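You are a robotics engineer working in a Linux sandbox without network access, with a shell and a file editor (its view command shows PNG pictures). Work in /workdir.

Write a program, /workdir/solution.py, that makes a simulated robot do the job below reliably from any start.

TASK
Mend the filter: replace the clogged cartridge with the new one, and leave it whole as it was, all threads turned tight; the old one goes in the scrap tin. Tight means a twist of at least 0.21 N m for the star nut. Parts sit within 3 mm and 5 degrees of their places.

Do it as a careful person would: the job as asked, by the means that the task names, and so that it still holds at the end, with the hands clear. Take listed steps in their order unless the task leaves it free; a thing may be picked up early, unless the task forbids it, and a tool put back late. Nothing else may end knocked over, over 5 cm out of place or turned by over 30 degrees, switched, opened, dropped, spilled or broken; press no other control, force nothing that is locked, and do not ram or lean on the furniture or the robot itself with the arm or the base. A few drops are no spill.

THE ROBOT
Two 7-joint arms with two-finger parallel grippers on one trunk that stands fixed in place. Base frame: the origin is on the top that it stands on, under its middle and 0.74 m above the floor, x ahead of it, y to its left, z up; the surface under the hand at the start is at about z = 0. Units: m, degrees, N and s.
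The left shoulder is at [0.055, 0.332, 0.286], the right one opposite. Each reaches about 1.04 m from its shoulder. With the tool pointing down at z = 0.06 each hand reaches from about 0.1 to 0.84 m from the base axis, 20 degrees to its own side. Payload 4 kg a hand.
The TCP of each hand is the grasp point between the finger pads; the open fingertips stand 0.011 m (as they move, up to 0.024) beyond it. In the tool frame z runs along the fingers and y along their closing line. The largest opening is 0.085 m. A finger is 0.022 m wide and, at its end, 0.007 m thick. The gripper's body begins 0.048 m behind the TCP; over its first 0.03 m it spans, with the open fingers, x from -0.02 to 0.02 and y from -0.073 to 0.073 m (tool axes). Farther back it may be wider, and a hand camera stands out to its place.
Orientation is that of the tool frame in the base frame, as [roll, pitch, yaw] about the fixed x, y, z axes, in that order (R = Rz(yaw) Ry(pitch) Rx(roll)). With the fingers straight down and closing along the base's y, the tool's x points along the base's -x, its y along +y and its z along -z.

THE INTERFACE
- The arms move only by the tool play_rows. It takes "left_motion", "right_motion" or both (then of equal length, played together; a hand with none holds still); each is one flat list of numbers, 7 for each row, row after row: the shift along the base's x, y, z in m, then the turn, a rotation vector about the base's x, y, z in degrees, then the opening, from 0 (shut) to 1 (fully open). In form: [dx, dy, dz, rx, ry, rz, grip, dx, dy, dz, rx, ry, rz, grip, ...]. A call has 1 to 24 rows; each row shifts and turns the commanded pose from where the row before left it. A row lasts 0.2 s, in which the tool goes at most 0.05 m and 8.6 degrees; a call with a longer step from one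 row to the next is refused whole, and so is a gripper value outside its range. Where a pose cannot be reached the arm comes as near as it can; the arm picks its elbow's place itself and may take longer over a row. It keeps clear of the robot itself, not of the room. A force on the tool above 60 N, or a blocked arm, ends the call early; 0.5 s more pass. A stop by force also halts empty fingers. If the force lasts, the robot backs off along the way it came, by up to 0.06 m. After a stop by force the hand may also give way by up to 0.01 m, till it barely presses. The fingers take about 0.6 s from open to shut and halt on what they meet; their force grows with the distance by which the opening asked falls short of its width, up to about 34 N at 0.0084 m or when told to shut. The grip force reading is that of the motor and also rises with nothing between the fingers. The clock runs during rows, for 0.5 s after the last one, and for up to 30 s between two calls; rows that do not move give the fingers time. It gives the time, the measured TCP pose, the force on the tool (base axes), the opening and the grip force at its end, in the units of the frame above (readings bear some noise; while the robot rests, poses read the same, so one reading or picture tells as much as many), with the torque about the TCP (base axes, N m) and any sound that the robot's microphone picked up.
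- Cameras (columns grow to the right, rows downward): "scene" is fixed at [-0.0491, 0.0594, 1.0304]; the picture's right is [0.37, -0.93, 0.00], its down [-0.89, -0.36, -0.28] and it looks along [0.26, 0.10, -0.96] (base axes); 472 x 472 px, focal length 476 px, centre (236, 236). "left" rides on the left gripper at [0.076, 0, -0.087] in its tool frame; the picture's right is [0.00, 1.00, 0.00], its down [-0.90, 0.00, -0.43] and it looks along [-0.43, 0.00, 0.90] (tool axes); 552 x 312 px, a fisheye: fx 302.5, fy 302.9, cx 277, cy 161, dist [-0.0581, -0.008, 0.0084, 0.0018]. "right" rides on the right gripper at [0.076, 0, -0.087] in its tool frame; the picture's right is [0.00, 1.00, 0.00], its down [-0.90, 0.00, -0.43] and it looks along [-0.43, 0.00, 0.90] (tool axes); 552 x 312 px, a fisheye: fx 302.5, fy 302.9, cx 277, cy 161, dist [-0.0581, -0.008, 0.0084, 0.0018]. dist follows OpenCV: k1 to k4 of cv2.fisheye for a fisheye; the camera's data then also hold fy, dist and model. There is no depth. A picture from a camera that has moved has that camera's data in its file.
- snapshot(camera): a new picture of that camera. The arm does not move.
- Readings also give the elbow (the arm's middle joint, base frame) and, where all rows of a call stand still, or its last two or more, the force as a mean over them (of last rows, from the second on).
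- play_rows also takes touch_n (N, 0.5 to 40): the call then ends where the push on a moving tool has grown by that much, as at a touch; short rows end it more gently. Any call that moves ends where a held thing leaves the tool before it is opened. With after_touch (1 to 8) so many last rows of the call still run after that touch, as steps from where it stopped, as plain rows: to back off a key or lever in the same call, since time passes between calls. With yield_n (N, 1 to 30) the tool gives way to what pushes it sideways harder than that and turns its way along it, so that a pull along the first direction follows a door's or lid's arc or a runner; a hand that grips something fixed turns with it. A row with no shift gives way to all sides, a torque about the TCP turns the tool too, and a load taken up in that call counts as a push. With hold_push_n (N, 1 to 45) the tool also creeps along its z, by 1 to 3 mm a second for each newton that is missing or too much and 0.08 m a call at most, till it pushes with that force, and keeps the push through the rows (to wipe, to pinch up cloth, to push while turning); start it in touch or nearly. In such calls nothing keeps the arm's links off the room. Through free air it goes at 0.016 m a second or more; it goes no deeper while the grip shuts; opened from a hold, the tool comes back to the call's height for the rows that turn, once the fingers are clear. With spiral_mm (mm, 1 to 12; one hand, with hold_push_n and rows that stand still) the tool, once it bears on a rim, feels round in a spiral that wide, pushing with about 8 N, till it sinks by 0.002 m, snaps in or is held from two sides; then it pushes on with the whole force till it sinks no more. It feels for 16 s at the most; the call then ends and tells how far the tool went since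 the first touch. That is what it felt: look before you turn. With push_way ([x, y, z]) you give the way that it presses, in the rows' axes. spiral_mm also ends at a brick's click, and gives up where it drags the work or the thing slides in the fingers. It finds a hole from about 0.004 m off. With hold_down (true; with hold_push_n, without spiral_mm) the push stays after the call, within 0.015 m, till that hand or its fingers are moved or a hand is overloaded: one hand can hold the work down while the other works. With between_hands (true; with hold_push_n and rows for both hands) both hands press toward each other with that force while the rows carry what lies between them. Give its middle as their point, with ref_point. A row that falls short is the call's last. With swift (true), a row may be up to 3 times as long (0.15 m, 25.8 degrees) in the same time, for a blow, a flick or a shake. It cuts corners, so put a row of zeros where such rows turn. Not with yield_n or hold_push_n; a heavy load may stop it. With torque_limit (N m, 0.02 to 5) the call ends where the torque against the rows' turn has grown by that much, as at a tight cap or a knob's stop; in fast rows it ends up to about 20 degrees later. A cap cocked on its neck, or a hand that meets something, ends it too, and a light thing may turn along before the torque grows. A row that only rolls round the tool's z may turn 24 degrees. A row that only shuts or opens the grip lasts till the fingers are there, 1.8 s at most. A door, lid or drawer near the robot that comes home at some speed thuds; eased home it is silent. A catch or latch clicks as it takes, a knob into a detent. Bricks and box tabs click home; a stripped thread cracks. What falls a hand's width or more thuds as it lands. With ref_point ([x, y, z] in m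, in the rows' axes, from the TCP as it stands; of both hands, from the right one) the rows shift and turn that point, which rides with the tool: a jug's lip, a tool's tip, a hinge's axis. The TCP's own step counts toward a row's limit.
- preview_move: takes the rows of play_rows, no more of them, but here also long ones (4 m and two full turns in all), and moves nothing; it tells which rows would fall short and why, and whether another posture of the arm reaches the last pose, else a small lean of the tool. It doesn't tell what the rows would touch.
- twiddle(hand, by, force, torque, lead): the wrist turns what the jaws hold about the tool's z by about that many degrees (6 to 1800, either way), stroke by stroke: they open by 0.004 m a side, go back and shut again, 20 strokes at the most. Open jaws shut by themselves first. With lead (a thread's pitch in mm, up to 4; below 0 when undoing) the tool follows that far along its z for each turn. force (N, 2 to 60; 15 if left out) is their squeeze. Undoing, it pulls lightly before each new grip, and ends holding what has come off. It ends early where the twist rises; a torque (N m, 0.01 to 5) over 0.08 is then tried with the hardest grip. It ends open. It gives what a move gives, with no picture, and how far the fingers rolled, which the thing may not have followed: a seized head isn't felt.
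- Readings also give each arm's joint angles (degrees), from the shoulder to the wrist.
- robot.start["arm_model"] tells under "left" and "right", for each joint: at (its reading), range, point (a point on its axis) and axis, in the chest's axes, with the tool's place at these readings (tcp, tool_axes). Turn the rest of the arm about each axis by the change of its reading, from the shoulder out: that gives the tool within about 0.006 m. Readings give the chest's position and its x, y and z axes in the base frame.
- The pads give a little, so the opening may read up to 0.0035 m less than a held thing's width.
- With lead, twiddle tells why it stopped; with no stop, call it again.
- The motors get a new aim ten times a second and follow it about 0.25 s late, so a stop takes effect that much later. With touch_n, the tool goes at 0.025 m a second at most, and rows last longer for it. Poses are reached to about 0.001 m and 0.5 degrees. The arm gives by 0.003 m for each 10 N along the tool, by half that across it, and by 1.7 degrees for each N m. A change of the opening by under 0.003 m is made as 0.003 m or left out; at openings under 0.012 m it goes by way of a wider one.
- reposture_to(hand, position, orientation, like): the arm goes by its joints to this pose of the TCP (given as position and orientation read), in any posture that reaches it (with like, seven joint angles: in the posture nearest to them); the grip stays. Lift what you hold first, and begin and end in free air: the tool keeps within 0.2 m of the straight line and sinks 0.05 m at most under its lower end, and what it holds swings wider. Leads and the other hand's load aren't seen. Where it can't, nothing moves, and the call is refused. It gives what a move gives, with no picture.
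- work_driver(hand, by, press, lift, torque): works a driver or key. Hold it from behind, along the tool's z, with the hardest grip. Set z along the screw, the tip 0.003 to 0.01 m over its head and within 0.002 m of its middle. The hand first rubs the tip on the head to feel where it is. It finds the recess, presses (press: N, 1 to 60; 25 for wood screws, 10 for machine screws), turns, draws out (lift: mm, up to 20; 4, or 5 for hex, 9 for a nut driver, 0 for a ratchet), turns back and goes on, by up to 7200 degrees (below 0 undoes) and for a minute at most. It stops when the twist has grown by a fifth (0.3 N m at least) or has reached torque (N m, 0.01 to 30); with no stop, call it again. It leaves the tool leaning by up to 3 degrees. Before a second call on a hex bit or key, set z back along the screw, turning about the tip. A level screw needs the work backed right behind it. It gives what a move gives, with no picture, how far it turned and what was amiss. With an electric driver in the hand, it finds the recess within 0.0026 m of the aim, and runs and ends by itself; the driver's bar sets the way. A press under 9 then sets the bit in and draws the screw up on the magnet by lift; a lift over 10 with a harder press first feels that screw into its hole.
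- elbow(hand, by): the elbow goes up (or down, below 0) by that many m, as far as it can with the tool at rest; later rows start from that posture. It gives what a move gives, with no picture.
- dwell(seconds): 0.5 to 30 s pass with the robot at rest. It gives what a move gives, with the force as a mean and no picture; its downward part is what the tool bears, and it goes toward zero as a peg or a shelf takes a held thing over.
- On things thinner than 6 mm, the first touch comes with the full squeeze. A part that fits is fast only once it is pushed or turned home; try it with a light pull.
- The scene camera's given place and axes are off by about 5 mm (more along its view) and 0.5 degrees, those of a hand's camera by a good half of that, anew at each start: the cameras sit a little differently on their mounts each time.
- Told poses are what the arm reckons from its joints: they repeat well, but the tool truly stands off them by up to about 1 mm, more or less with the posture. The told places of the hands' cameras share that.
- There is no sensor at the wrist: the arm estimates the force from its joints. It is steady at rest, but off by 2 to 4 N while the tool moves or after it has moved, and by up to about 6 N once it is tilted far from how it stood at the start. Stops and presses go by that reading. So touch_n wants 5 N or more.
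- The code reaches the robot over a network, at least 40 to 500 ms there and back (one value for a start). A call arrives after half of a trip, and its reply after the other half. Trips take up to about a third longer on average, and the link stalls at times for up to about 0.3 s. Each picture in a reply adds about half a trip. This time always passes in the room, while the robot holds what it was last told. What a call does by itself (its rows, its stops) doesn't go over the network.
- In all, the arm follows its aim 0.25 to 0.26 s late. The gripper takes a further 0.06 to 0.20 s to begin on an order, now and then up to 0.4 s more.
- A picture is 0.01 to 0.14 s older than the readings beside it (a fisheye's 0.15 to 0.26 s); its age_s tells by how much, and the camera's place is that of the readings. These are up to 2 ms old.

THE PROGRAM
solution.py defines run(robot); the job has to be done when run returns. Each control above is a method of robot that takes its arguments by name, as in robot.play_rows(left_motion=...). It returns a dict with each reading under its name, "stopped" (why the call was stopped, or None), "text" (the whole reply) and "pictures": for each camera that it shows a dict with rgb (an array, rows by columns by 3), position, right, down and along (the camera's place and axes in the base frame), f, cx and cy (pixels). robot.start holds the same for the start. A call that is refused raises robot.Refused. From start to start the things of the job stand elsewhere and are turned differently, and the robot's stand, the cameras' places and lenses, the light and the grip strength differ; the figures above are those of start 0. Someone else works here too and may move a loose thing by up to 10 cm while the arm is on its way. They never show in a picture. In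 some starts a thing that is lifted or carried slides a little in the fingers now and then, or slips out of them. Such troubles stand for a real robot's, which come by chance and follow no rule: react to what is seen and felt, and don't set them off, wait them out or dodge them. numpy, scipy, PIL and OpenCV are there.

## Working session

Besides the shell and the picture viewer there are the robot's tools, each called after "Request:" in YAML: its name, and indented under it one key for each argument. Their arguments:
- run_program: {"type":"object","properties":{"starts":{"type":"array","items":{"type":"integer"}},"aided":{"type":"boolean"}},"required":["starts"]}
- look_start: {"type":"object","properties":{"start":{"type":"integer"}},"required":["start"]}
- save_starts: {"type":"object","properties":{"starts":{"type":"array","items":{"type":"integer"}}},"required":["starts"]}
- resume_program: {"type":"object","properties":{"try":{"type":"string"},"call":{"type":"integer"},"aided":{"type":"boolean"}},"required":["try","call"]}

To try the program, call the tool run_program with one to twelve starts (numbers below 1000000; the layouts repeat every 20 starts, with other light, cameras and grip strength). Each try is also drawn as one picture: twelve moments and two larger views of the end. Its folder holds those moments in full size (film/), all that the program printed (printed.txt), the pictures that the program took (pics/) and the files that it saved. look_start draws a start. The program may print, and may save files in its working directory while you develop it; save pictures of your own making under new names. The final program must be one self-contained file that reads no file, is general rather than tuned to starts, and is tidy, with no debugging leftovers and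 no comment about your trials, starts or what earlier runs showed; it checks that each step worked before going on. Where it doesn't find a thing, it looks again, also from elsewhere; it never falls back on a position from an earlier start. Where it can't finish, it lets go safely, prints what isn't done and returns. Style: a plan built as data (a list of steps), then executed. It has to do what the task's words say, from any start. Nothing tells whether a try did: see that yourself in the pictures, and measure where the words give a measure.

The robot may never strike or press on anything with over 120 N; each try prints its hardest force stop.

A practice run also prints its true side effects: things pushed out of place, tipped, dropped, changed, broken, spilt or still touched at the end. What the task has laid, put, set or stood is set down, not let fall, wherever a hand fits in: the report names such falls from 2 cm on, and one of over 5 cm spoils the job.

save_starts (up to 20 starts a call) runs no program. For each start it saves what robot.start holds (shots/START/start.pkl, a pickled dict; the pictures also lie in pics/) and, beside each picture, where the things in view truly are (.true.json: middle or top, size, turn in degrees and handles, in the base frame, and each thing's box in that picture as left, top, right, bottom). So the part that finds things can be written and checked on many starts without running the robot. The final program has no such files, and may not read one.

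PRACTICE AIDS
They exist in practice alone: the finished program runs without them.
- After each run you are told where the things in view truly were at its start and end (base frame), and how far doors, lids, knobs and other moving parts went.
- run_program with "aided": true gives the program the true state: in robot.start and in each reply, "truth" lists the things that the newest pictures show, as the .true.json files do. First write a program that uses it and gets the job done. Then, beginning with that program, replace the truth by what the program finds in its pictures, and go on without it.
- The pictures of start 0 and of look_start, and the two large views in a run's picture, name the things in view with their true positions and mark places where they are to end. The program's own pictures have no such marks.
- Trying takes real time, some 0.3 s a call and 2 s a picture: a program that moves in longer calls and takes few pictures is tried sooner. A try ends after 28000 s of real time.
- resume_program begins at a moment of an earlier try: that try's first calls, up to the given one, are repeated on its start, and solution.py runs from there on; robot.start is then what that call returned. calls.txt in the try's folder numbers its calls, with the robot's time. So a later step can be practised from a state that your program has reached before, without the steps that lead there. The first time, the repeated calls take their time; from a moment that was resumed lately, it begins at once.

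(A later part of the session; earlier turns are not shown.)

```bash
cd /workdir && cat dev/p9_debug.py dev/lg.sh dev/sl.py dev/dv.py; ls runs; ls start0/pics
```

```text
# ---- development wrapper
import pickle as _pk, traceback as _tb, builtins as _bi, time as _tm
_run=run; _LOG=[]; _F=None; _S={'t':0,'truth':[],'n':0,'job':None}
def _w(*a): print(*a,file=_F); _F.flush()
def _r(v,k=1000,d=1): return np.round(np.array(v,float)*k,d).tolist()
class _Robot:
    def __init__(s,r):
        s._r=r; s.start=r.start; s.Refused=r.Refused
        for n in ('play_rows','snapshot','twiddle','dwell','preview_move','reposture_to','elbow'): setattr(s,n,s._mk(n))
    def _mk(s,n):
        def f(**k):
            r=getattr(s._r,n)(**k); _S['n']+=1
            if 'time_s' in r: _S['t']=r['time_s']
            if n=='snapshot':
                h=k['camera']; _S['truth']=r.get('truth',[]); j=_S['job']; a=j.arms[h]
                pic=dict(r['pictures'][h]); pic['png']=cv2.imencode('.png',pic.pop('rgb'))[1]
                _LOG.append(dict(tag=[x.name for x in _tb.extract_stack()][-4:-2],hand=h,pic=pic,truth=_S['truth'],p=a.tool.p,R=a.tool.R,w=a.width,mount=a.mount,t=_S['t'],load=a.load and a.load.name,held=a.held and (a.held.p.copy(),a.held.R.copy()),n=_S['n']))
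            elif n=='play_rows':
                h='left' if 'left_motion' in k else 'right'; o={x:y for x,y in k.items() if 'motion' not in x}
                if o or r['stopped'] or _S.get('v'): _w('   #%d %.0fs'%(_S['n'],_S['t']),h[0],o,_r(r[h+'_position']),'F',r[h+'_contact_force'],'Tz',r[h+'_ft_torque'][2],'w',r[h+'_width'],(r['stopped'] or '')[:110], r['text'][:200].split('\n')[0] if 'spiral_mm' in o else '')
            else: _w('   #%d %.0fs'%(_S['n'],_S['t']),n,k,[(x,y) for x,y in r.items() if not x.startswith(('left','chest','text','truth','pict','right_j','right_e'))],r['text'][:400].split('time_s')[0])
            return r
        return f
_NAMES={'head':'filter head','sleeve':'clear sleeve'}
def _err(thing,pose):
    n=_NAMES.get(thing.name,'star nut' if 'nut' in thing.name else thing.name)
    T=[t for t in _S['truth'] if t['name']==n]
    if not T or pose is None: return ''
    c=pose.point((0,0,thing.height/2)); t=min(T,key=lambda t:np.linalg.norm(c-t['centre']))
    return 'err %s tilt %s/%.1f'%(_r(c-t['centre']),t['tilt'],np.degrees(np.arccos(min(1,pose.R[2,2]))))+(' yaw %.1f'%wrap(pose.yaw-t['yaw'],180) if thing.shape.oblong else '')
_fit=fit
def fit(*a,**k):
    r=_fit(*a,**k); _S.setdefault('sc',[]).append(round(r[1],2)); return r
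def _wrap(name,after=None):
    f=getattr(Job,name)
    def g(self,*a,**k):
        if not after: _w('%s %s #%d %.0fs'%(name,[getattr(x,'name',getattr(x,'side',x)) for x in a[:2] if not isinstance(x,np.ndarray)],_S['n'],_S['t']))
        _S['sc']=[]
        r=f(self,*a,**k)
        if after: after(self,r,*a)
        return r
    setattr(Job,name,g)
for _n in ('find_filter','calibrate','find_loose_things','hunt','take','set_down','insert','unscrew','run_down','tighten','free_hands'):
    if hasattr(Job,_n): _wrap(_n)
_wrap('sight',lambda j,r,t,*a:_w('  sight[%d]'%(len(_LOG)-1),t.name,r,_S['sc'],t.pose and _r(t.pose.p,d=0),_err(t,t.pose)))
_wrap('check_hold',lambda j,r,a:_w('  hold[%d]'%(len(_LOG)-1),_S['sc'],_r(a.held.p),'lean %.1f'%j.upright_lean(a),_err(a.load,a.tool@a.held)))
_wrap('choose_grasp',lambda j,r,*a:_w('  grasp',r[0].side,round(r[1]),r[2]))
_wrap('choose_release',lambda j,r,*a:_w('  release',_r(r[0],d=0),r[1]))
_wrap('land',lambda j,r,*a:_w('  land',_r(r)))
_wrap('calibrate',lambda j,r,s:_w('  mount',_r(j.arms[s].mount),_r(j.filter.p),round(j.filter.yaw,2),_err(j.head,j.head.pose)))
_init=Job.__init__
def _i(self,r): _init(self,r); _S['job']=self
Job.__init__=_i
_ti=Trouble.__init__
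def _t(self,*a): _ti(self,*a); _w('TROUBLE #%d %.0fs'%(_S['n'],_S['t']),*a)
Trouble.__init__=_t
def run(robot):
    global _F
    _F=open('log.txt','w'); t0=_tm.process_time()
    try: _run(_Robot(robot))
    except Exception: _w(_tb.format_exc()); print(_tb.format_exc()[-500:])
    finally:
        _w('END',_S['n'],'calls',_S['t'],'s; cpu',round(_tm.process_time()-t0)); _pk.dump(_LOG,open('log.pkl','wb')); _F.close()
#!/bin/sh
sed 's/stopped in row/stop/; s/(\(right\|left\) hand): the force on the tool changed.*//; s/\.0\b//g; s/, /,/g' /workdir/runs/$1/log.txt | cut -c1-${2:-165}
import sys,pickle,numpy as np,cv2
sys.path.insert(0,'/workdir/dev')
from dv import *
L=load(sys.argv[1]); cols=int(sys.argv[2]); sc=float(sys.argv[3]); idx=[int(x) for x in sys.argv[4:]]
sheet([cv2.resize(L[i]['pic']['rgb'],None,fx=sc,fy=sc,interpolation=cv2.INTER_AREA if sc<1 else cv2.INTER_CUBIC) for i in idx],cols,labels=[f"{i} {L[i]['tag']} {L[i]['t']:.0f}s" for i in idx])
import pickle,sys,time
from sol import *
np.set_printoptions(precision=2,suppress=True,linewidth=200)
def load(n):
    L=pickle.load(open(f'/workdir/runs/{n}/log.pkl','rb'))
    for l in L:
        if 'png' in l['pic']: l['pic']['rgb']=cv2.imdecode(l['pic'].pop('png'),1)
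    return L
def tr(l,name): return [t for t in l['truth'] if t['name']==name]
def sheet(ims,cols,path='/workdir/tmp/m.png',labels=None):
    h=max(i.shape[0] for i in ims); w=max(i.shape[1] for i in ims)
    M=np.zeros((h*((len(ims)+cols-1)//cols),w*cols,3),np.uint8)
    for k,i in enumerate(ims):
        if i.ndim==2: i=np.dstack([i]*3)
        i=np.ascontiguousarray(np.clip(i,0,255).astype(np.uint8))
        if labels: cv2.putText(i,str(labels[k]),(2,11),cv2.FONT_HERSHEY_PLAIN,0.9,(255,255,0),1)
        M[(k//cols)*h:(k//cols)*h+i.shape[0],(k%cols)*w:(k%cols)*w+i.shape[1]]=i
    cv2.imwrite(path,M[...,::-1])
def draw(rgb,v,shape,pose,sc=3,crop=True):
    im=cv2.resize((255*(rgb/255.)**0.7).astype(np.uint8),None,fx=sc,fy=sc,interpolation=cv2.INTER_CUBIC)
    P=pose.point(shape.edges[:,:3]); sh=((shape.edges[:,6:]@pose.R.T)*(v.camera.p-P)).sum(1)>=0
    uv=(v.project(P[sh])+0.5)*sc-0.5
    for p in uv: cv2.circle(im,tuple(int(round(x)) for x in p),1,(255,0,0),-1)
    if crop:
        lo=np.maximum(uv.min(0)-25,0).astype(int); hi=(uv.max(0)+25).astype(int); im=im[lo[1]:hi[1],lo[0]:hi[0]]
    return im
SH={'star nut':NUT_SHAPE,'filter head':HEAD_SHAPE,'clear sleeve':SLEEVE_SHAPE,'clogged cartridge':OLD_SHAPE,'new cartridge':NEW_SHAPE}
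def near(runs,name,maxd=0.1):
    for n in runs:
        for i,l in enumerate(load(n)):
            if not l['mount'].any(): continue
            for t in tr(l,name):
                c=np.array(t['centre']); top=c[2]+t['size'][2]/2
                if np.linalg.norm(c[:2]-l['p'][:2])<0.02 and l['p'][2]-top<maxd:
                    yield n,i,l,t,Pose.upright(c,c[2]-t['size'][2]/2,t['yaw'])
002_start0
003_start0
004_start0
005_start0
006_start0
007_start0
008_start0
009_start0
010_start0
011_start20
011_start21
011_start22
011_start23
011_start24
011_start25
011_start26
011_start27
011_start28
011_start29
011_start30
011_start31
012_start32
012_start33
012_start34
013_start32
014_start32
014_start33
014_start35
014_start36
015_start35
016_start35
000_left.json
000_left.png
000_right.json
000_right.png
000_scene.json
000_scene.png
```

View /workdir/start0/pics/000_scene.png

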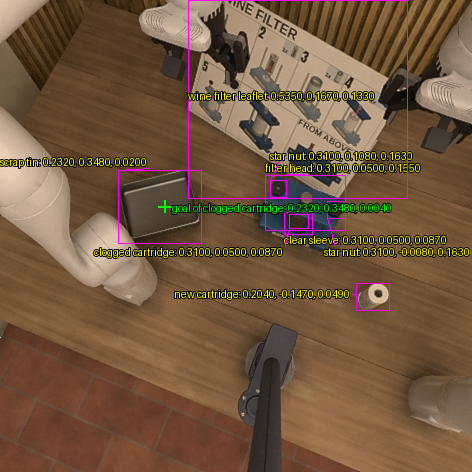

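```bash
cd /workdir && ls runs/014_start33 runs/014_start33/film; sh dev/lg.sh 014_start33 | head -230
```

```text
runs/014_start33:
calls.txt
film
film.png
log.pkl
log.txt
pics
printed.txt
solution.py

runs/014_start33/film:
00_0s.png
01_31s.png
02_80s.png
03_115s.png
04_159s.png
05_239s.png
06_308s.png
07_427s.png
08_534s.png
09_660s.png
10_916s.png
11_1002s.png
find_filter [] #0 0s
calibrate ['left'] #15 45s
  mount [-0.8,1.5,3.4,2.8,-4.8,-0.1] [310.6,-149.7,0] 90.23 err [0.6,0.3,0.5] tilt 0/0 yaw 0.2
calibrate ['right'] #30 77s
  mount [-0.2,1.6,-2.7,-1.1,5.1,-1.4] [310.2,-149.8,0] 90.16 err [0.2,0.2,0.5] tilt 0/0 yaw 0.2
find_loose_things [] #45 108s
take ['right star nut'] #45 108s
  grasp right 270 0
  sight[16] right star nut True [0.66] [309,-208,154] err [-0.6,0.3,0] tilt 0/0
  sight[17] right star nut True [0.7] [311,-208,154] err [0.6,0.4,0] tilt 0/0
   #55 128s r {'touch_n': 10} [310.6,-207,182.9] F [-1.1,-0.6,1] Tz 0.02 w 0.0504  
unscrew ['right','right star nut'] #56 128s
  hold[19] [0.71,0.72] [2.1,0.1,28] lean 0 err [0.3,0.2,0.8] tilt 2/0.1
set_down ['right'] #81 234s
  release [320,30,0] 240
  hold[20] [0.74,0.75] [2.2,0.2,28] lean -0 err [0.8,0.1,0.9] tilt 2/0.3
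  sight[20] new cartridge True [0.75,0.37,0.28,0.32] [403,-242,0] err [0.6,1.6,-0.5] tilt 0/0
  sight[20] scrap tin False [] [426,184,0] err [1.9,3.7,-0] tilt 0/0 yaw -0.1
   #86 246s r {'touch_n': 8} [319.6,30.4,28.7] F [-0.3,-1.8,1] Tz -0.04 w 0.0296 stop 7 
  land 5.7
  sight[21] right star nut True [0.65,0.37,0.29,0.18] [319,32,0] err [-0.6,-0.8,0] tilt 0/0
take ['left star nut'] #89 250s
  grasp right 270 0
  sight[22] left star nut True [0.62] [310,-92,154] err [0.2,-0.2,0] tilt 0/0
  sight[23] left star nut True [0.66] [310,-92,154] err [0.1,-0.1,0] tilt 0/0
   #98 260s r {'touch_n': 10} [310.1,-92.3,181.5] F [-0.7,0.9,0.8] Tz -0.04 w 0.0504  
unscrew ['right','left star nut'] #99 260s
  hold[25] [0.69,0.7] [0,0.3,28] lean -0 err [1.1,0.7,-0.5] tilt 0/0.1
set_down ['right'] #124 360s
  release [445,5,0] 270
  hold[26] [0.75,0.75] [-0.1,0.1,28] lean -0 err [0.9,-0.9,-0.4] tilt 1/0.3
  sight[26] right star nut False [0.38,0.44,0.19,0.22] [319,32,0] err [-0.6,-0.8,0] tilt 0/0
  sight[26] new cartridge False [0.46,0.29,0.29,0.27] [403,-242,0] err [0.6,1.6,-0.5] tilt 0/0
  sight[26] scrap tin False [0.19] [426,184,0] err [1.9,3.7,-0] tilt 0/0 yaw -0.1
   #129 371s r {'touch_n': 8} [444.2,6.8,27.2] F [0.9,-0.4,0.8] Tz -0.05 w 0.0296 stop 6 
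  land 4.2
  sight[27] left star nut True [0.68,0.34,0.29,0.45] [444,8,0] err [-0.4,-0.4,0] tilt 0/0
take ['head'] #132 375s
  grasp right 270 0
  sight[28] head True [0.7] [310,-150,137] err [-0.1,0.3,-0.5] tilt 0/0 yaw 0.2
  sight[29] head True [0.66] [310,-150,137] err [0.3,0.3,-0.5] tilt 0/0 yaw 0.2
   #141 386s r {'touch_n': 10} [310.7,-149.7,162.6] F [-0.4,0.5,0.2] Tz -0.09 w 0.0852  
  hold[31] [0.65,0.66] [-0,0,25.8] lean -0.1 err [0.2,0.1,0.6] tilt 0/0 yaw 0.2
set_down ['right'] #145 391s
  release [345,-370,0] 120
  hold[32] [0.66,0.68] [-0.1,0.1,25.8] lean -0.1 err [0.2,-0.1,-0.1] tilt 0/0.2 yaw -0.1
  sight[32] right star nut False [0.66,0.3,0.29,0.36] [319,32,0] err [-0.6,-0.8,0] tilt 0/0
  sight[32] left star nut True [0.65,0.29,0.3,0.36] [442,7,0] err [-1.6,-0.6,0] tilt 0/0
  sight[32] new cartridge True [0.71,0.32,0.32,0.37] [401,-244,0] err [-0.5,0.1,-0.5] tilt 0/0
  sight[32] scrap tin False [0.35,0.3,0.29,0.38] [426,184,0] 
   #150 404s r {'touch_n': 8} [346.5,-369.7,26] F [-1,0.1,-2.5] Tz 0.05 w 0.062 stop 7 
  land 5.2
  sight[33] head True [0.82,0.82,0.62,0.38] [346,-370,0] err [-0.1,-0.8,-0.5] tilt 0/0 yaw 0.2
take ['sleeve'] #153 408s
  grasp right 270 0
  sight[34] sleeve True [0.84] [310,-150,32] err [0.2,-0.1,0] tilt 0/0
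  sight[35] sleeve True [0.81] [311,-150,32] err [0.8,-0.4,0] tilt 0/0
   #164 425s r {'touch_n': 10} [310.3,-150.2,139.8] F [0.2,0.9,1.1] Tz 0.04 w 0.0848  
  hold[37] [0.69,0.71] [0.1,0.2,108.2] lean -0.1 err [0.4,-0.7,0.1] tilt 0/0
set_down ['right'] #168 429s
  release [220,30,0] 210
  hold[38] [0.76,0.78] [0.2,0.1,108.2] lean -0.1 err [0.2,-0.5,0.5] tilt 0/0.4
  sight[38] right star nut True [0.69,0.44] [320,33,0] err [-0.3,0.3,0] tilt 0/0
  sight[38] left star nut False [0.69,0.44] [442,7,0] err [-1.6,-0.6,0] tilt 0/0
  sight[38] head True [0.66,0.43,0.66,0.28] [348,-367,0] err [1.5,1.6,-0.5] tilt 0/0 yaw -0.2
  sight[38] new cartridge True [0.71,0.31,0.3,0.28] [402,-242,0] err [-0.1,1.6,-0.5] tilt 0/0
  sight[38] scrap tin False [] [426,184,0] err [1.9,3.7,-0] tilt 0/0 yaw -0.1
   #173 439s r {'touch_n': 8} [221.1,29.6,108.2] F [-0.6,-0.8,1] Tz -0.09 w 0.058 stop 6 
  land 5
  sight[39] sleeve True [0.88,0.28,0.28,0.18] [221,30,0] err [0.2,-0.5,0] tilt 0/0
take ['clogged cartridge'] #176 443s
  grasp left 90 0
  sight[40] clogged cartridge True [0.8] [310,-150,38] err [-0.1,0,-0.5] tilt 0/0
  sight[41] clogged cartridge True [0.75] [310,-150,38] err [0.3,-0.2,-0.5] tilt 0/0
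   #188 462s l {'touch_n': 10} [310.3,-150,140.6] F [0.7,-0.2,1.2] Tz 0.12 w 0.0704  
  hold[43] [0.72,0.72] [0.6,-0.1,103.1] lean -0.2 err [0.6,-0.9,-0] tilt 0/0
set_down ['left'] #192 467s
  release [426,184,4] 150
  hold[44] [0.73,0.73] [1.3,0.1,103.1] lean -0.2 err [0.6,0,-0.4] tilt 0/0.1
  sight[44] scrap tin True [0.61,0.46,0.42,0.59] [426,181,0] err [1.8,1.4,0] tilt 0/0 yaw -0.1
   #197 476s l {'touch_n': 8} [427,177,107] F [-0.3,-0.1,2.6] Tz -0.03 w 0.04 stop 7 
  land 4.9
  sight[45] clogged cartridge True [0.86,0.19] [427,178,4] err [0.2,-0.2,-0.5] tilt 0/0
take ['new cartridge'] #200 480s
  grasp right 150 0
  sight[46] new cartridge True [0.8,0.58,0.31,0.3] [402,-244,0] err [0.1,-0,-0.5] tilt 0/0
  sight[47] new cartridge True [0.78,0.31,0.28,0.29] [402,-244,0] err [-0.4,-0,-0.5] tilt 0/0
   #210 496s r {'touch_n': 10} [401.8,-244.1,102.2] F [0.5,0.1,1.1] Tz -0.18 w 0.07  
  hold[49] [0.64,0.67] [0.4,0.5,102.6] lean -0.2 err [-0.4,-1,-0] tilt 0/0
insert ['right'] #214 500s
  hold[50] [0.65,0.65] [0.7,-0.3,102.6] lean -0.2 err [-0.6,-0.1,-0] tilt 0/0.3
   #222 514s r {'touch_n': 8} [310.7,-149.3,140.7] F [-0.3,1.5,0.7] Tz -0.05 w 0.04 stop 7 
  land 0.1
take ['sleeve'] #224 517s
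  grasp right 240 0
  sight[51] sleeve True [0.88,0.34,0.3,0.14] [221,30,0] err [0.4,-0.1,0] tilt 0/0
  sight[52] sleeve True [0.86,0.19,0.21,0.16] [222,29,0] err [0.8,-1.1,0] tilt 0/0
   #233 529s r {'touch_n': 10} [221.6,28.5,107.9] F [0.2,0.6,1.6] Tz -0.05 w 0.0852  
  hold[54] [0.72,0.72] [1.3,0.4,107.9] lean -0.4 err [-0.1,-0.5,-0.2] tilt 0/0.1
insert ['right'] #237 534s
  hold[55] [0.72,0.73] [1.5,0.4,107.9] lean -0.4 err [1.1,-0.5,-0.4] tilt 0/0.4
   #245 548s r {'touch_n': 8} [309.9,-150.5,140] F [-0.4,0,1.3] Tz 0.01 w 0.058 stop 24 
  land 0.1
take ['head'] #247 551s
  grasp right 120 0
  sight[56] head True [0.82,0.82,0.77,0.38] [346,-369,0] err [0.5,-0.3,-0.5] tilt 0/0 yaw -0
  sight[57] head True [0.78,0.78,0.39,0.37] [347,-370,0] err [0.5,-0.6,-0.5] tilt 0/0 yaw -0
   #258 568s r {'touch_n': 10} [346.5,-369.6,25.5] F [1.5,-1.2,1] Tz -0.03 w 0.0852  
  hold[59] [0.66,0.67] [0.3,-0.2,25.9] lean -0.1 err [0.1,-0.3,0.2] tilt 0/0 yaw -0
insert ['right'] #262 573s
  hold[60] [0.65,0.66] [0.1,-0.1,25.9] lean -0.1 err [-0.3,0.1,0.4] tilt 0/0 yaw -0.1
   #270 588s r {'touch_n': 8} [310.8,-150.6,163] F [-0.8,-0.3,-1.5] Tz -0.05 w 0.062 stop 9 
  land 0.1
take ['left star nut'] #272 591s
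  grasp right 210 0
  sight[61] left star nut True [0.64,0.39,0.27,0.23] [444,8,0] err [-0.2,-0.1,0] tilt 0/0
  sight[62] left star nut False [0.32,0.31,0.28,0.27] [444,8,0] err [-0.2,-0.1,0] tilt 0/0
  grasp right 210 0
  sight[63] left star nut True [0.64,0.38,0.22,0.22] [443,8,0] err [-0.5,0.1,0] tilt 0/0
  sight[64] left star nut False [0.3,0.32,0.28,0.26] [443,8,0] err [-0.5,0.1,0] tilt 0/0
  grasp right 210 0
  sight[65] left star nut True [0.65,0.39,0.21,0.4] [443,8,0] err [-0.5,0,0] tilt 0/0
  sight[66] left star nut False [0.33,0.32,0.28,0.26] [443,8,0] err [-0.5,0,0] tilt 0/0
  grasp right 210 0
  sight[67] left star nut True [0.65,0.54,0.29,0.22] [444,8,0] err [-0.2,0,0] tilt 0/0
  sight[68] left star nut False [0.32,0.32,0.27,0.26] [444,8,0] err [-0.2,0,0] tilt 0/0
  grasp right 210 0
  sight[69] left star nut True [0.65,0.37,0.22,0.18] [443,8,0] err [-0.5,-0.4,0] tilt 0/0
  sight[70] left star nut False [0.33,0.3,0.28,0.27] [443,8,0] err [-0.5,-0.4,0] tilt 0/0
  grasp right 210 0
  sight[71] left star nut True [0.64,0.55,0.21,0.41] [444,8,0] err [-0.4,-0.2,0] tilt 0/0
  sight[72] left star nut False [0.31,0.27,0.32,0.27] [444,8,0] err [-0.4,-0.2,0] tilt 0/0
  grasp right 210 0
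  sight[73] left star nut True [0.65,0.38,0.21,0.38] [444,8,0] err [-0.3,-0.2,0] tilt 0/0
  sight[74] left star nut False [0.32,0.31,0.27,0.26] [444,8,0] err [-0.3,-0.2,0] tilt 0/0
  grasp right 210 0
  sight[75] left star nut True [0.64,0.39,0.23,0.2] [444,8,0] err [-0.2,-0.3,0] tilt 0/0
  sight[76] left star nut False [0.33,0.32,0.27,0.25] [444,8,0] err [-0.2,-0.3,0] tilt 0/0
TROUBLE #328 655s the left star nut could not be approached
free_hands [] #328 655s
take ['left star nut'] #329 659s
  grasp right 210 0
  sight[77] left star nut True [0.65,0.39,0.21,0.39] [443,8,0] err [-0.5,-0.3,-0] tilt 0/0
  sight[78] left star nut True [0.32,0.56,0.28,0.25] [445,8,0] err [0.5,0,-0] tilt 0/0
   #337 668s r {'touch_n': 10} [444.6,7.2,26.8] F [-0.5,0,1.3] Tz -0.04 w 0.0504  
  hold[80] [0.7,0.71] [-0.9,-0.2,27.4] lean 0.1 err [-0.3,-0.2,0.8] tilt 0/0
insert ['right'] #341 673s
  hold[81] [0.82,0.83] [-0.8,0.4,27.4] lean 0.1 err [0.7,-0.4,-0.2] tilt 0/0.4
   #349 684s r {'touch_n': 8} [310.3,-91.5,188.9] F [0.1,-0.2,0.7] Tz -0.09 w 0.0296 stop 5 
  land 0.5
run_down ['right','left star nut'] #350 686s
   #353 696s r {'torque_limit': 0.45} [310,-92.8,188.5] F [-0.9,-4.1,6.3] Tz -0.08 w 0.0296  
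   #355 707s r {'torque_limit': 0.45} [310.1,-92.1,186.7] F [1,-3.5,2.2] Tz -0.02 w 0.03  
   #357 718s r {'torque_limit': 0.45} [309.9,-92,185.9] F [0.1,-3.4,2.9] Tz -0.06 w 0.0296  
   #359 729s r {'torque_limit': 0.45} [310.1,-92.1,185.3] F [0,-2.8,3.3] Tz -0.04 w 0.0296  
   #361 739s r {'torque_limit': 0.45} [310,-92.6,184.3] F [0.2,-4.8,1.5] Tz -0.08 w 0.03  
   #363 750s r {'torque_limit': 0.45} [310,-92.7,183.3] F [-0.9,-4.7,1.2] Tz -0.05 w 0.0296  
take ['right star nut'] #365 753s
  grasp right 240 0
  sight[82] right star nut True [0.64,0.44,0.32,0.18] [319,33,0] err [-0.7,-0.4,0] tilt 0/0
  sight[83] right star nut True [0.6,0.25,0.24,0.23] [320,32,0] err [-0.3,-0.7,0] tilt 0/0
   #375 769s r {'touch_n': 10} [319.2,31.4,28.1] F [0.7,-0.7,1.3] Tz 0.03 w 0.0504  
  hold[85] [0.76,0.76] [0.6,0.2,27.8] lean 0 err [0.2,-0.9,0.6] tilt 0/0
insert ['right'] #379 774s
  hold[86] [0.81,0.81] [0.2,0.4,27.8] lean 0 err [0.8,-1.4,-0.1] tilt 0/0.2
   #385 782s r {'touch_n': 8} [309.8,-208.4,193.6] F [0.7,0.2,0.7] Tz -0.07 w 0.0296 stop 5 
  land 4.8
   #386 788s r {'hold_push_n': 8,'spiral_mm': 5,'push_way': [0,0,-1]} [310.4,-209.5,188.8] F [0.4,-0.3,0.6] Tz 0.02 w 0.0296 stop 2 (right hand): it sank and bears a
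   #387 789s r {'touch_n': 8} [310.5,-209.4,188.7] F [0.5,-0.8,0.5] Tz 0.01 w 0.0296 stop 2 
  land -0.1
run_down ['right','right star nut'] #388 791s
   #391 800s r {'torque_limit': 0.45} [309.9,-208.5,188.2] F [-1.9,-2,4.5] Tz 0.04 w 0.0292  
   #393 812s r {'torque_limit': 0.45} [310.3,-207.7,187.2] F [-0.2,-1.7,4.3] Tz -0.08 w 0.03  
   #395 824s r {'torque_limit': 0.45} [310.5,-207.6,186.4] F [-0.4,-0.8,3.3] Tz 0.06 w 0.03  
   #397 835s r {'torque_limit': 0.45} [310.3,-207.8,185.2] F [-1.5,-1.2,3.9] Tz -0.01 w 0.0292  
   #399 847s r {'torque_limit': 0.45} [310.2,-207.7,183.9] F [-1.1,-1.8,3.9] Tz -0.01 w 0.03  
   #401 858s r {'torque_limit': 0.45} [309.9,-208.1,182.9] F [-3.2,-0.3,3.4] Tz -0.09 w 0.03  
tighten ['right star nut'] #403 861s
   #409 874s r {'touch_n': 10} [309.8,-208.1,183.3] F [-0.1,-0.6,1.2] Tz -0.09 w 0.0428  
   #410 916s twiddle {'hand': 'right','by': 720,'force': 20,'torque': 0.3,'lead': 1.25} [('stopped','the twist at the wrist rose to the torque asked for'),('time_s',
tighten ['left star nut'] #411 917s
   #416 925s r {'touch_n': 10} [309.8,-91.7,182.6] F [0.7,-0.8,1] Tz 0.03 w 0.0436  
   #417 954s twiddle {'hand': 'right','by': 720,'force': 20,'torque': 0.3,'lead': 1.25} [('stopped','the twist at the wrist rose to the torque asked for'),('time_s',
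tighten ['right star nut'] #418 955s
   #423 963s r {'touch_n': 10} [310.2,-207.8,183.4] F [0.3,-0.6,-0.2] Tz -0.04 w 0.0444  
   #424 974s twiddle {'hand': 'right','by': 720,'force': 20,'torque': 0.3,'lead': 1.25} [('stopped','the twist at the wrist rose to the torque asked for'),('time_s',
tighten ['left star nut'] #425 976s
   #430 983s r {'touch_n': 10} [310,-92.2,182.5] F [-0.7,-0.7,1.5] Tz 0 w 0.0444  
   #431 995s twiddle {'hand': 'right','by': 720,'force': 20,'torque': 0.3,'lead': 1.25} [('stopped','the twist at the wrist rose to the torque asked for'),('time_s',
END 434 calls 1001.4 s; cpu 21
```

View /workdir/runs/014_start33/film.png

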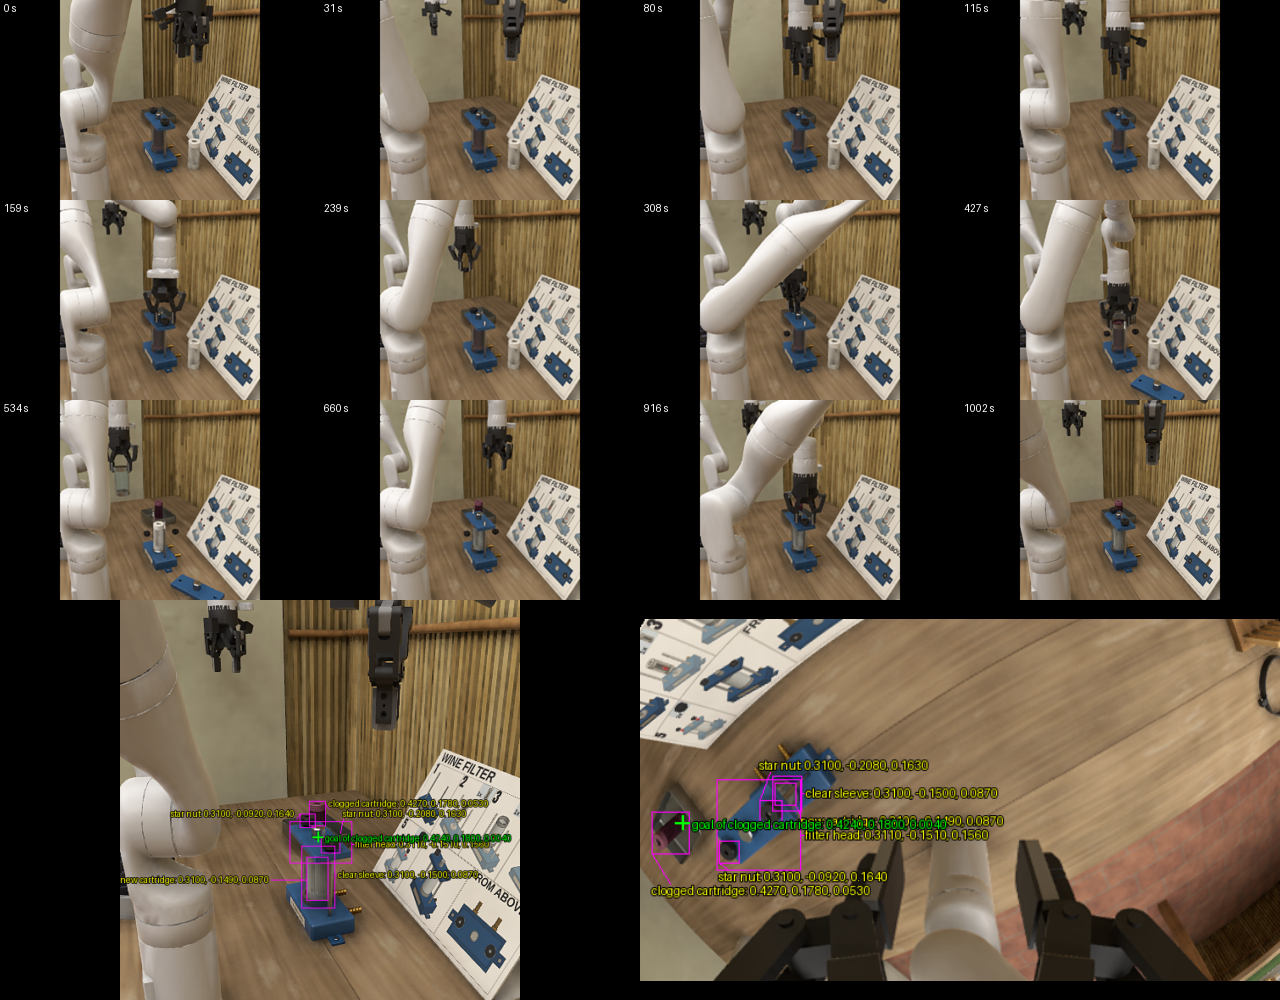

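```bash
cd /workdir && cat runs/014_start33/printed.txt | cut -c1-1500; python dev/sl.py 014_start33 3 0.8 17 18 19 21 62 78 79 80 81 83 85 86
```

```text
fit the left star nut: the left star nut could not be approached
The filter is mended.
```

View /workdir/tmp/m.png

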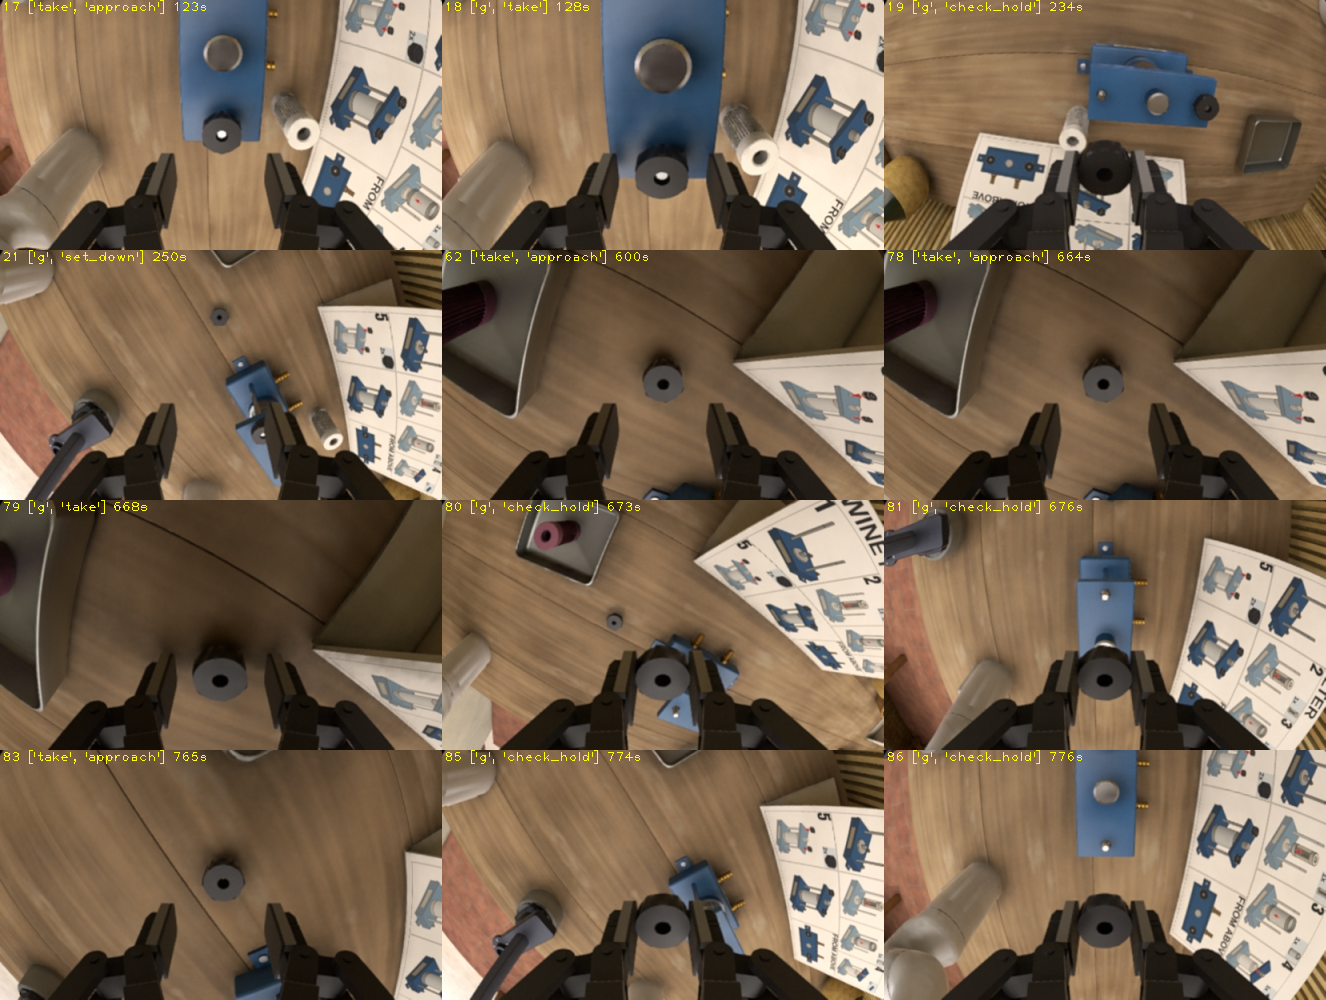

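```bash
cd /workdir && ls runs/013_start32; head -70 runs/013_start32/printed.txt | cut -c1-150; cat dev/t1.py
```

```text
calls.txt
film
film.png
log.txt
pics
printed.txt
solution.py

def run(robot):
    J=Job(robot); a=J.arms['right']; F=open('log.txt','w')
    def show(tag=''):
        r=a.reply; print(np.round(a.tool.p,3),round(a.heading),'q',[round(x) for x in r[a.side+'_joint angles']],np.round(r['right_elbow'],2),r['time_s'],tag,r['stopped'] or '',r['text'].split('time_s')[0][:200].replace('\n',' '),file=F)
    show()
    a.play(a.line([*a.aim.xy,0.31])); show()
    a.call(robot.elbow,hand='right',by=0.3); a.resync(); show('elbow')
    xy=(0.31,0.008)
    a.play(a.line([*xy,0.31],a.mid_heading(xy)+a.wound(-90,xy),0)); show()
    xy=(0.31,-0.108)
    a.play(a.line([*xy,0.31],a.mid_heading(xy)+a.wound(-90,xy),0)); show()
    for k in range(2):
        a.play(a.roll(a.mid_heading(xy)+158-a.heading)); show('roll')
        a.play(a.roll(-300)); show('roll')
    a.play(a.line([*xy,0.31],-90,0)); show()
    a.call(robot.reposture_to,hand='right',position=a.reply['right_position'],orientation=a.reply['right_orientation'],like=[42,5,0,100,0,75,45]); a.resync(); show('rep')
    for xy in ((0.31,0.008),(0.3,-0.4),(0.27,-0.46),(0.45,-0.3),(0.31,-0.108)):
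        a.play(a.line([*xy,0.31],a.mid_heading(xy),0)); show()
    for k in range(2):
        a.play(a.roll(a.mid_heading(xy)+158-a.heading)); show('roll')
        a.play(a.roll(-300)); show('roll')
    F.close()
```

```bash
cd /workdir && sh dev/lg.sh 014_start36 | grep -n "star nut\|TROUBLE" | grep -v "^.*#" | head -60 | cut -c1-130
```

```text
9:  sight[16] right star nut True [0.66] [360,-57,154] err [-0.1,0.9,0] tilt 0/0
10:  sight[17] right star nut True [0.69] [360,-58,154] err [0.1,-0.1,0] tilt 0/0
21:  sight[21] right star nut True [0.67,0.4,0.15,0.04] [370,178,0] err [-1.2,-1.4,0] tilt 0/0
24:  sight[22] left star nut True [0.62] [359,58,154] err [-1,-0.1,0] tilt 0/0
25:  sight[23] left star nut True [0.65] [360,58,154] err [0,-0.2,0] tilt 0/0
32:  sight[26] right star nut True [0.74,0.36,0.15,0.15] [370,178,0] err [-1.3,-1,0] tilt 0/0
37:  sight[27] left star nut True [0.75,0.64] [244,156,0] err [-0.8,-0.2,0] tilt 0/0
47:  sight[32] right star nut False [0.73,0.28] [370,178,0] err [-1.3,-1,0] tilt 0/0
48:  sight[32] left star nut True [0.73,0.35] [244,156,0] err [-0.8,-0.4,0] tilt 0/0
63:  sight[38] right star nut True [0.72,0.26,0.24,0.2] [370,178,0] err [-0.7,-0.9,0] tilt 0/0
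64:  sight[38] left star nut False [0.72,0.29,0.24,0.2] [244,156,0] err [-0.8,-0.4,0] tilt 0/0
119:  sight[61] left star nut True [0.72,0.67] [243,155,0] err [-1.7,-1.3,0] tilt 0/0
120:  sight[62] left star nut False [0.74,0.29,0.29] [243,155,0] err [-1.7,-1.3,0] tilt 0/0
122:  sight[63] left star nut True [0.73,0.65,0.42,0.38] [244,154,0] err [-1.3,-1.5,0] tilt 0/0
123:  sight[64] left star nut False [0.73,0.53,0.19,0.28] [244,154,0] err [-1.3,-1.5,0] tilt 0/0
125:  sight[65] left star nut True [0.73,0.65,0.43] [244,154,0] err [-1.3,-1.6,0] tilt 0/0
126:  sight[66] left star nut False [0.73,0.29,0.29,0.2] [244,154,0] err [-1.3,-1.6,0] tilt 0/0
128:  sight[67] left star nut True [0.73,0.65,0.41] [243,155,0] err [-1.6,-1.4,0] tilt 0/0
129:  sight[68] left star nut False [0.73,0.52,0.23,0.19] [243,155,0] err [-1.6,-1.4,0] tilt 0/0
131:  sight[69] left star nut True [0.73,0.65,0.43] [243,155,0] err [-1.5,-1.5,0] tilt 0/0
132:  sight[70] left star nut False [0.74,0.51,0.29,0.19] [243,155,0] err [-1.5,-1.5,0] tilt 0/0
134:  sight[71] left star nut True [0.73,0.65,0.42] [243,154,0] err [-1.7,-1.7,0] tilt 0/0
135:  sight[72] left star nut False [0.73,0.52,0.29] [243,154,0] err [-1.7,-1.7,0] tilt 0/0
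137:  sight[73] left star nut True [0.73,0.66,0.42] [243,155,0] err [-1.5,-1.4,0] tilt 0/0
138:  sight[74] left star nut False [0.74,0.52,0.2,0.3] [243,155,0] err [-1.5,-1.4,0] tilt 0/0
140:  sight[75] left star nut True [0.73,0.65,0.43] [244,154,0] err [-1.3,-1.6,0] tilt 0/0
141:  sight[76] left star nut False [0.73,0.53,0.18,0.32] [244,154,0] err [-1.3,-1.6,0] tilt 0/0
146:  sight[77] left star nut True [0.72,0.64,0.43] [243,154,0] err [-1.5,-1.5,0] tilt 0/0
147:  sight[78] left star nut False [0.74,0.54,0.29] [243,154,0] err [-1.5,-1.5,0] tilt 0/0
149:  sight[79] left star nut True [0.73,0.66,0.43] [243,154,0] err [-1.6,-1.5,0] tilt 0/0
150:  sight[80] left star nut False [0.74,0.29] [243,154,0] err [-1.6,-1.5,0] tilt 0/0
152:  sight[81] left star nut True [0.73,0.66,0.43] [243,155,0] err [-1.8,-1.5,0] tilt 0/0
153:  sight[82] left star nut False [0.74,0.53,0.2] [243,155,0] err [-1.8,-1.5,0] tilt 0/0
155:  sight[83] left star nut True [0.73,0.66,0.44] [243,154,0] err [-1.5,-1.5,0] tilt 0/0
156:  sight[84] left star nut False [0.73,0.52] [243,154,0] err [-1.5,-1.5,0] tilt 0/0
158:  sight[85] left star nut True [0.73,0.65,0.43] [243,155,0] err [-1.6,-1.4,0] tilt 0/0
159:  sight[86] left star nut False [0.73,0.52,0.2] [243,155,0] err [-1.6,-1.4,0] tilt 0/0
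161:  sight[87] left star nut True [0.73,0.64,0.43] [243,155,0] err [-1.7,-1.4,0] tilt 0/0
162:  sight[88] left star nut False [0.75,0.29,0.28] [243,155,0] err [-1.7,-1.4,0] tilt 0/0
164:  sight[89] left star nut True [0.71,0.66,0.44] [244,154,0] err [-1.3,-1.6,0] tilt 0/0
165:  sight[90] left star nut False [0.74,0.53,0.2,0.28] [244,154,0] err [-1.3,-1.6,0] tilt 0/0
167:  sight[91] left star nut True [0.73,0.67,0.45] [243,155,0] err [-1.9,-1.5,0] tilt 0/0
168:  sight[92] left star nut False [0.74,0.54,0.29] [243,155,0] err [-1.9,-1.5,0] tilt 0/0
173:  sight[93] left star nut True [0.72,0.66,0.43] [243,155,0] err [-1.5,-1.4,0] tilt 0/0
174:  sight[94] left star nut False [0.74,0.53,0.28,0.19] [243,155,0] err [-1.5,-1.4,0] tilt 0/0
176:  sight[95] left star nut True [0.72,0.66,0.44] [243,155,0] err [-1.6,-1.2,0] tilt 0/0
177:  sight[96] left star nut False [0.74,0.53,0.19,0.29] [243,155,0] err [-1.6,-1.2,0] tilt 0/0
179:  sight[97] left star nut True [0.72,0.66,0.43] [243,155,0] err [-1.7,-1.3,0] tilt 0/0
180:  sight[98] left star nut False [0.74,0.52,0.27,0.18] [243,155,0] err [-1.7,-1.3,0] tilt 0/0
182:  sight[99] left star nut True [0.7,0.66,0.44] [243,155,0] err [-1.7,-1.4,0] tilt 0/0
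183:  sight[100] left star nut False [0.74,0.52,0.29,0.25] [243,155,0] err [-1.7,-1.4,0] tilt 0/0
185:  sight[101] left star nut True [0.72,0.65,0.44] [244,154,0] err [-1.4,-1.6,0] tilt 0/0
186:  sight[102] left star nut False [0.73,0.52,0.2,0.27] [244,154,0] err [-1.4,-1.6,0] tilt 0/0
188:  sight[103] left star nut True [0.72,0.67,0.42] [243,155,0] err [-1.5,-1.4,0] tilt 0/0
189:  sight[104] left star nut False [0.74,0.53,0.28,0.2] [243,155,0] err [-1.5,-1.4,0] tilt 0/0
191:  sight[105] left star nut True [0.71,0.67,0.45] [243,155,0] err [-1.8,-1.3,0] tilt 0/0
192:  sight[106] left star nut False [0.73,0.3,0.29] [243,155,0] err [-1.8,-1.3,0] tilt 0/0
194:  sight[107] left star nut True [0.73,0.66,0.45] [243,155,0] err [-1.8,-1.5,0] tilt 0/0
195:  sight[108] left star nut False [0.74,0.52,0.27,0.2] [243,155,0] err [-1.8,-1.5,0] tilt 0/0
200:  sight[109] left star nut True [0.72,0.67,0.46,0.37] [243,155,0] err [-1.7,-1.4,0] tilt 0/0
```

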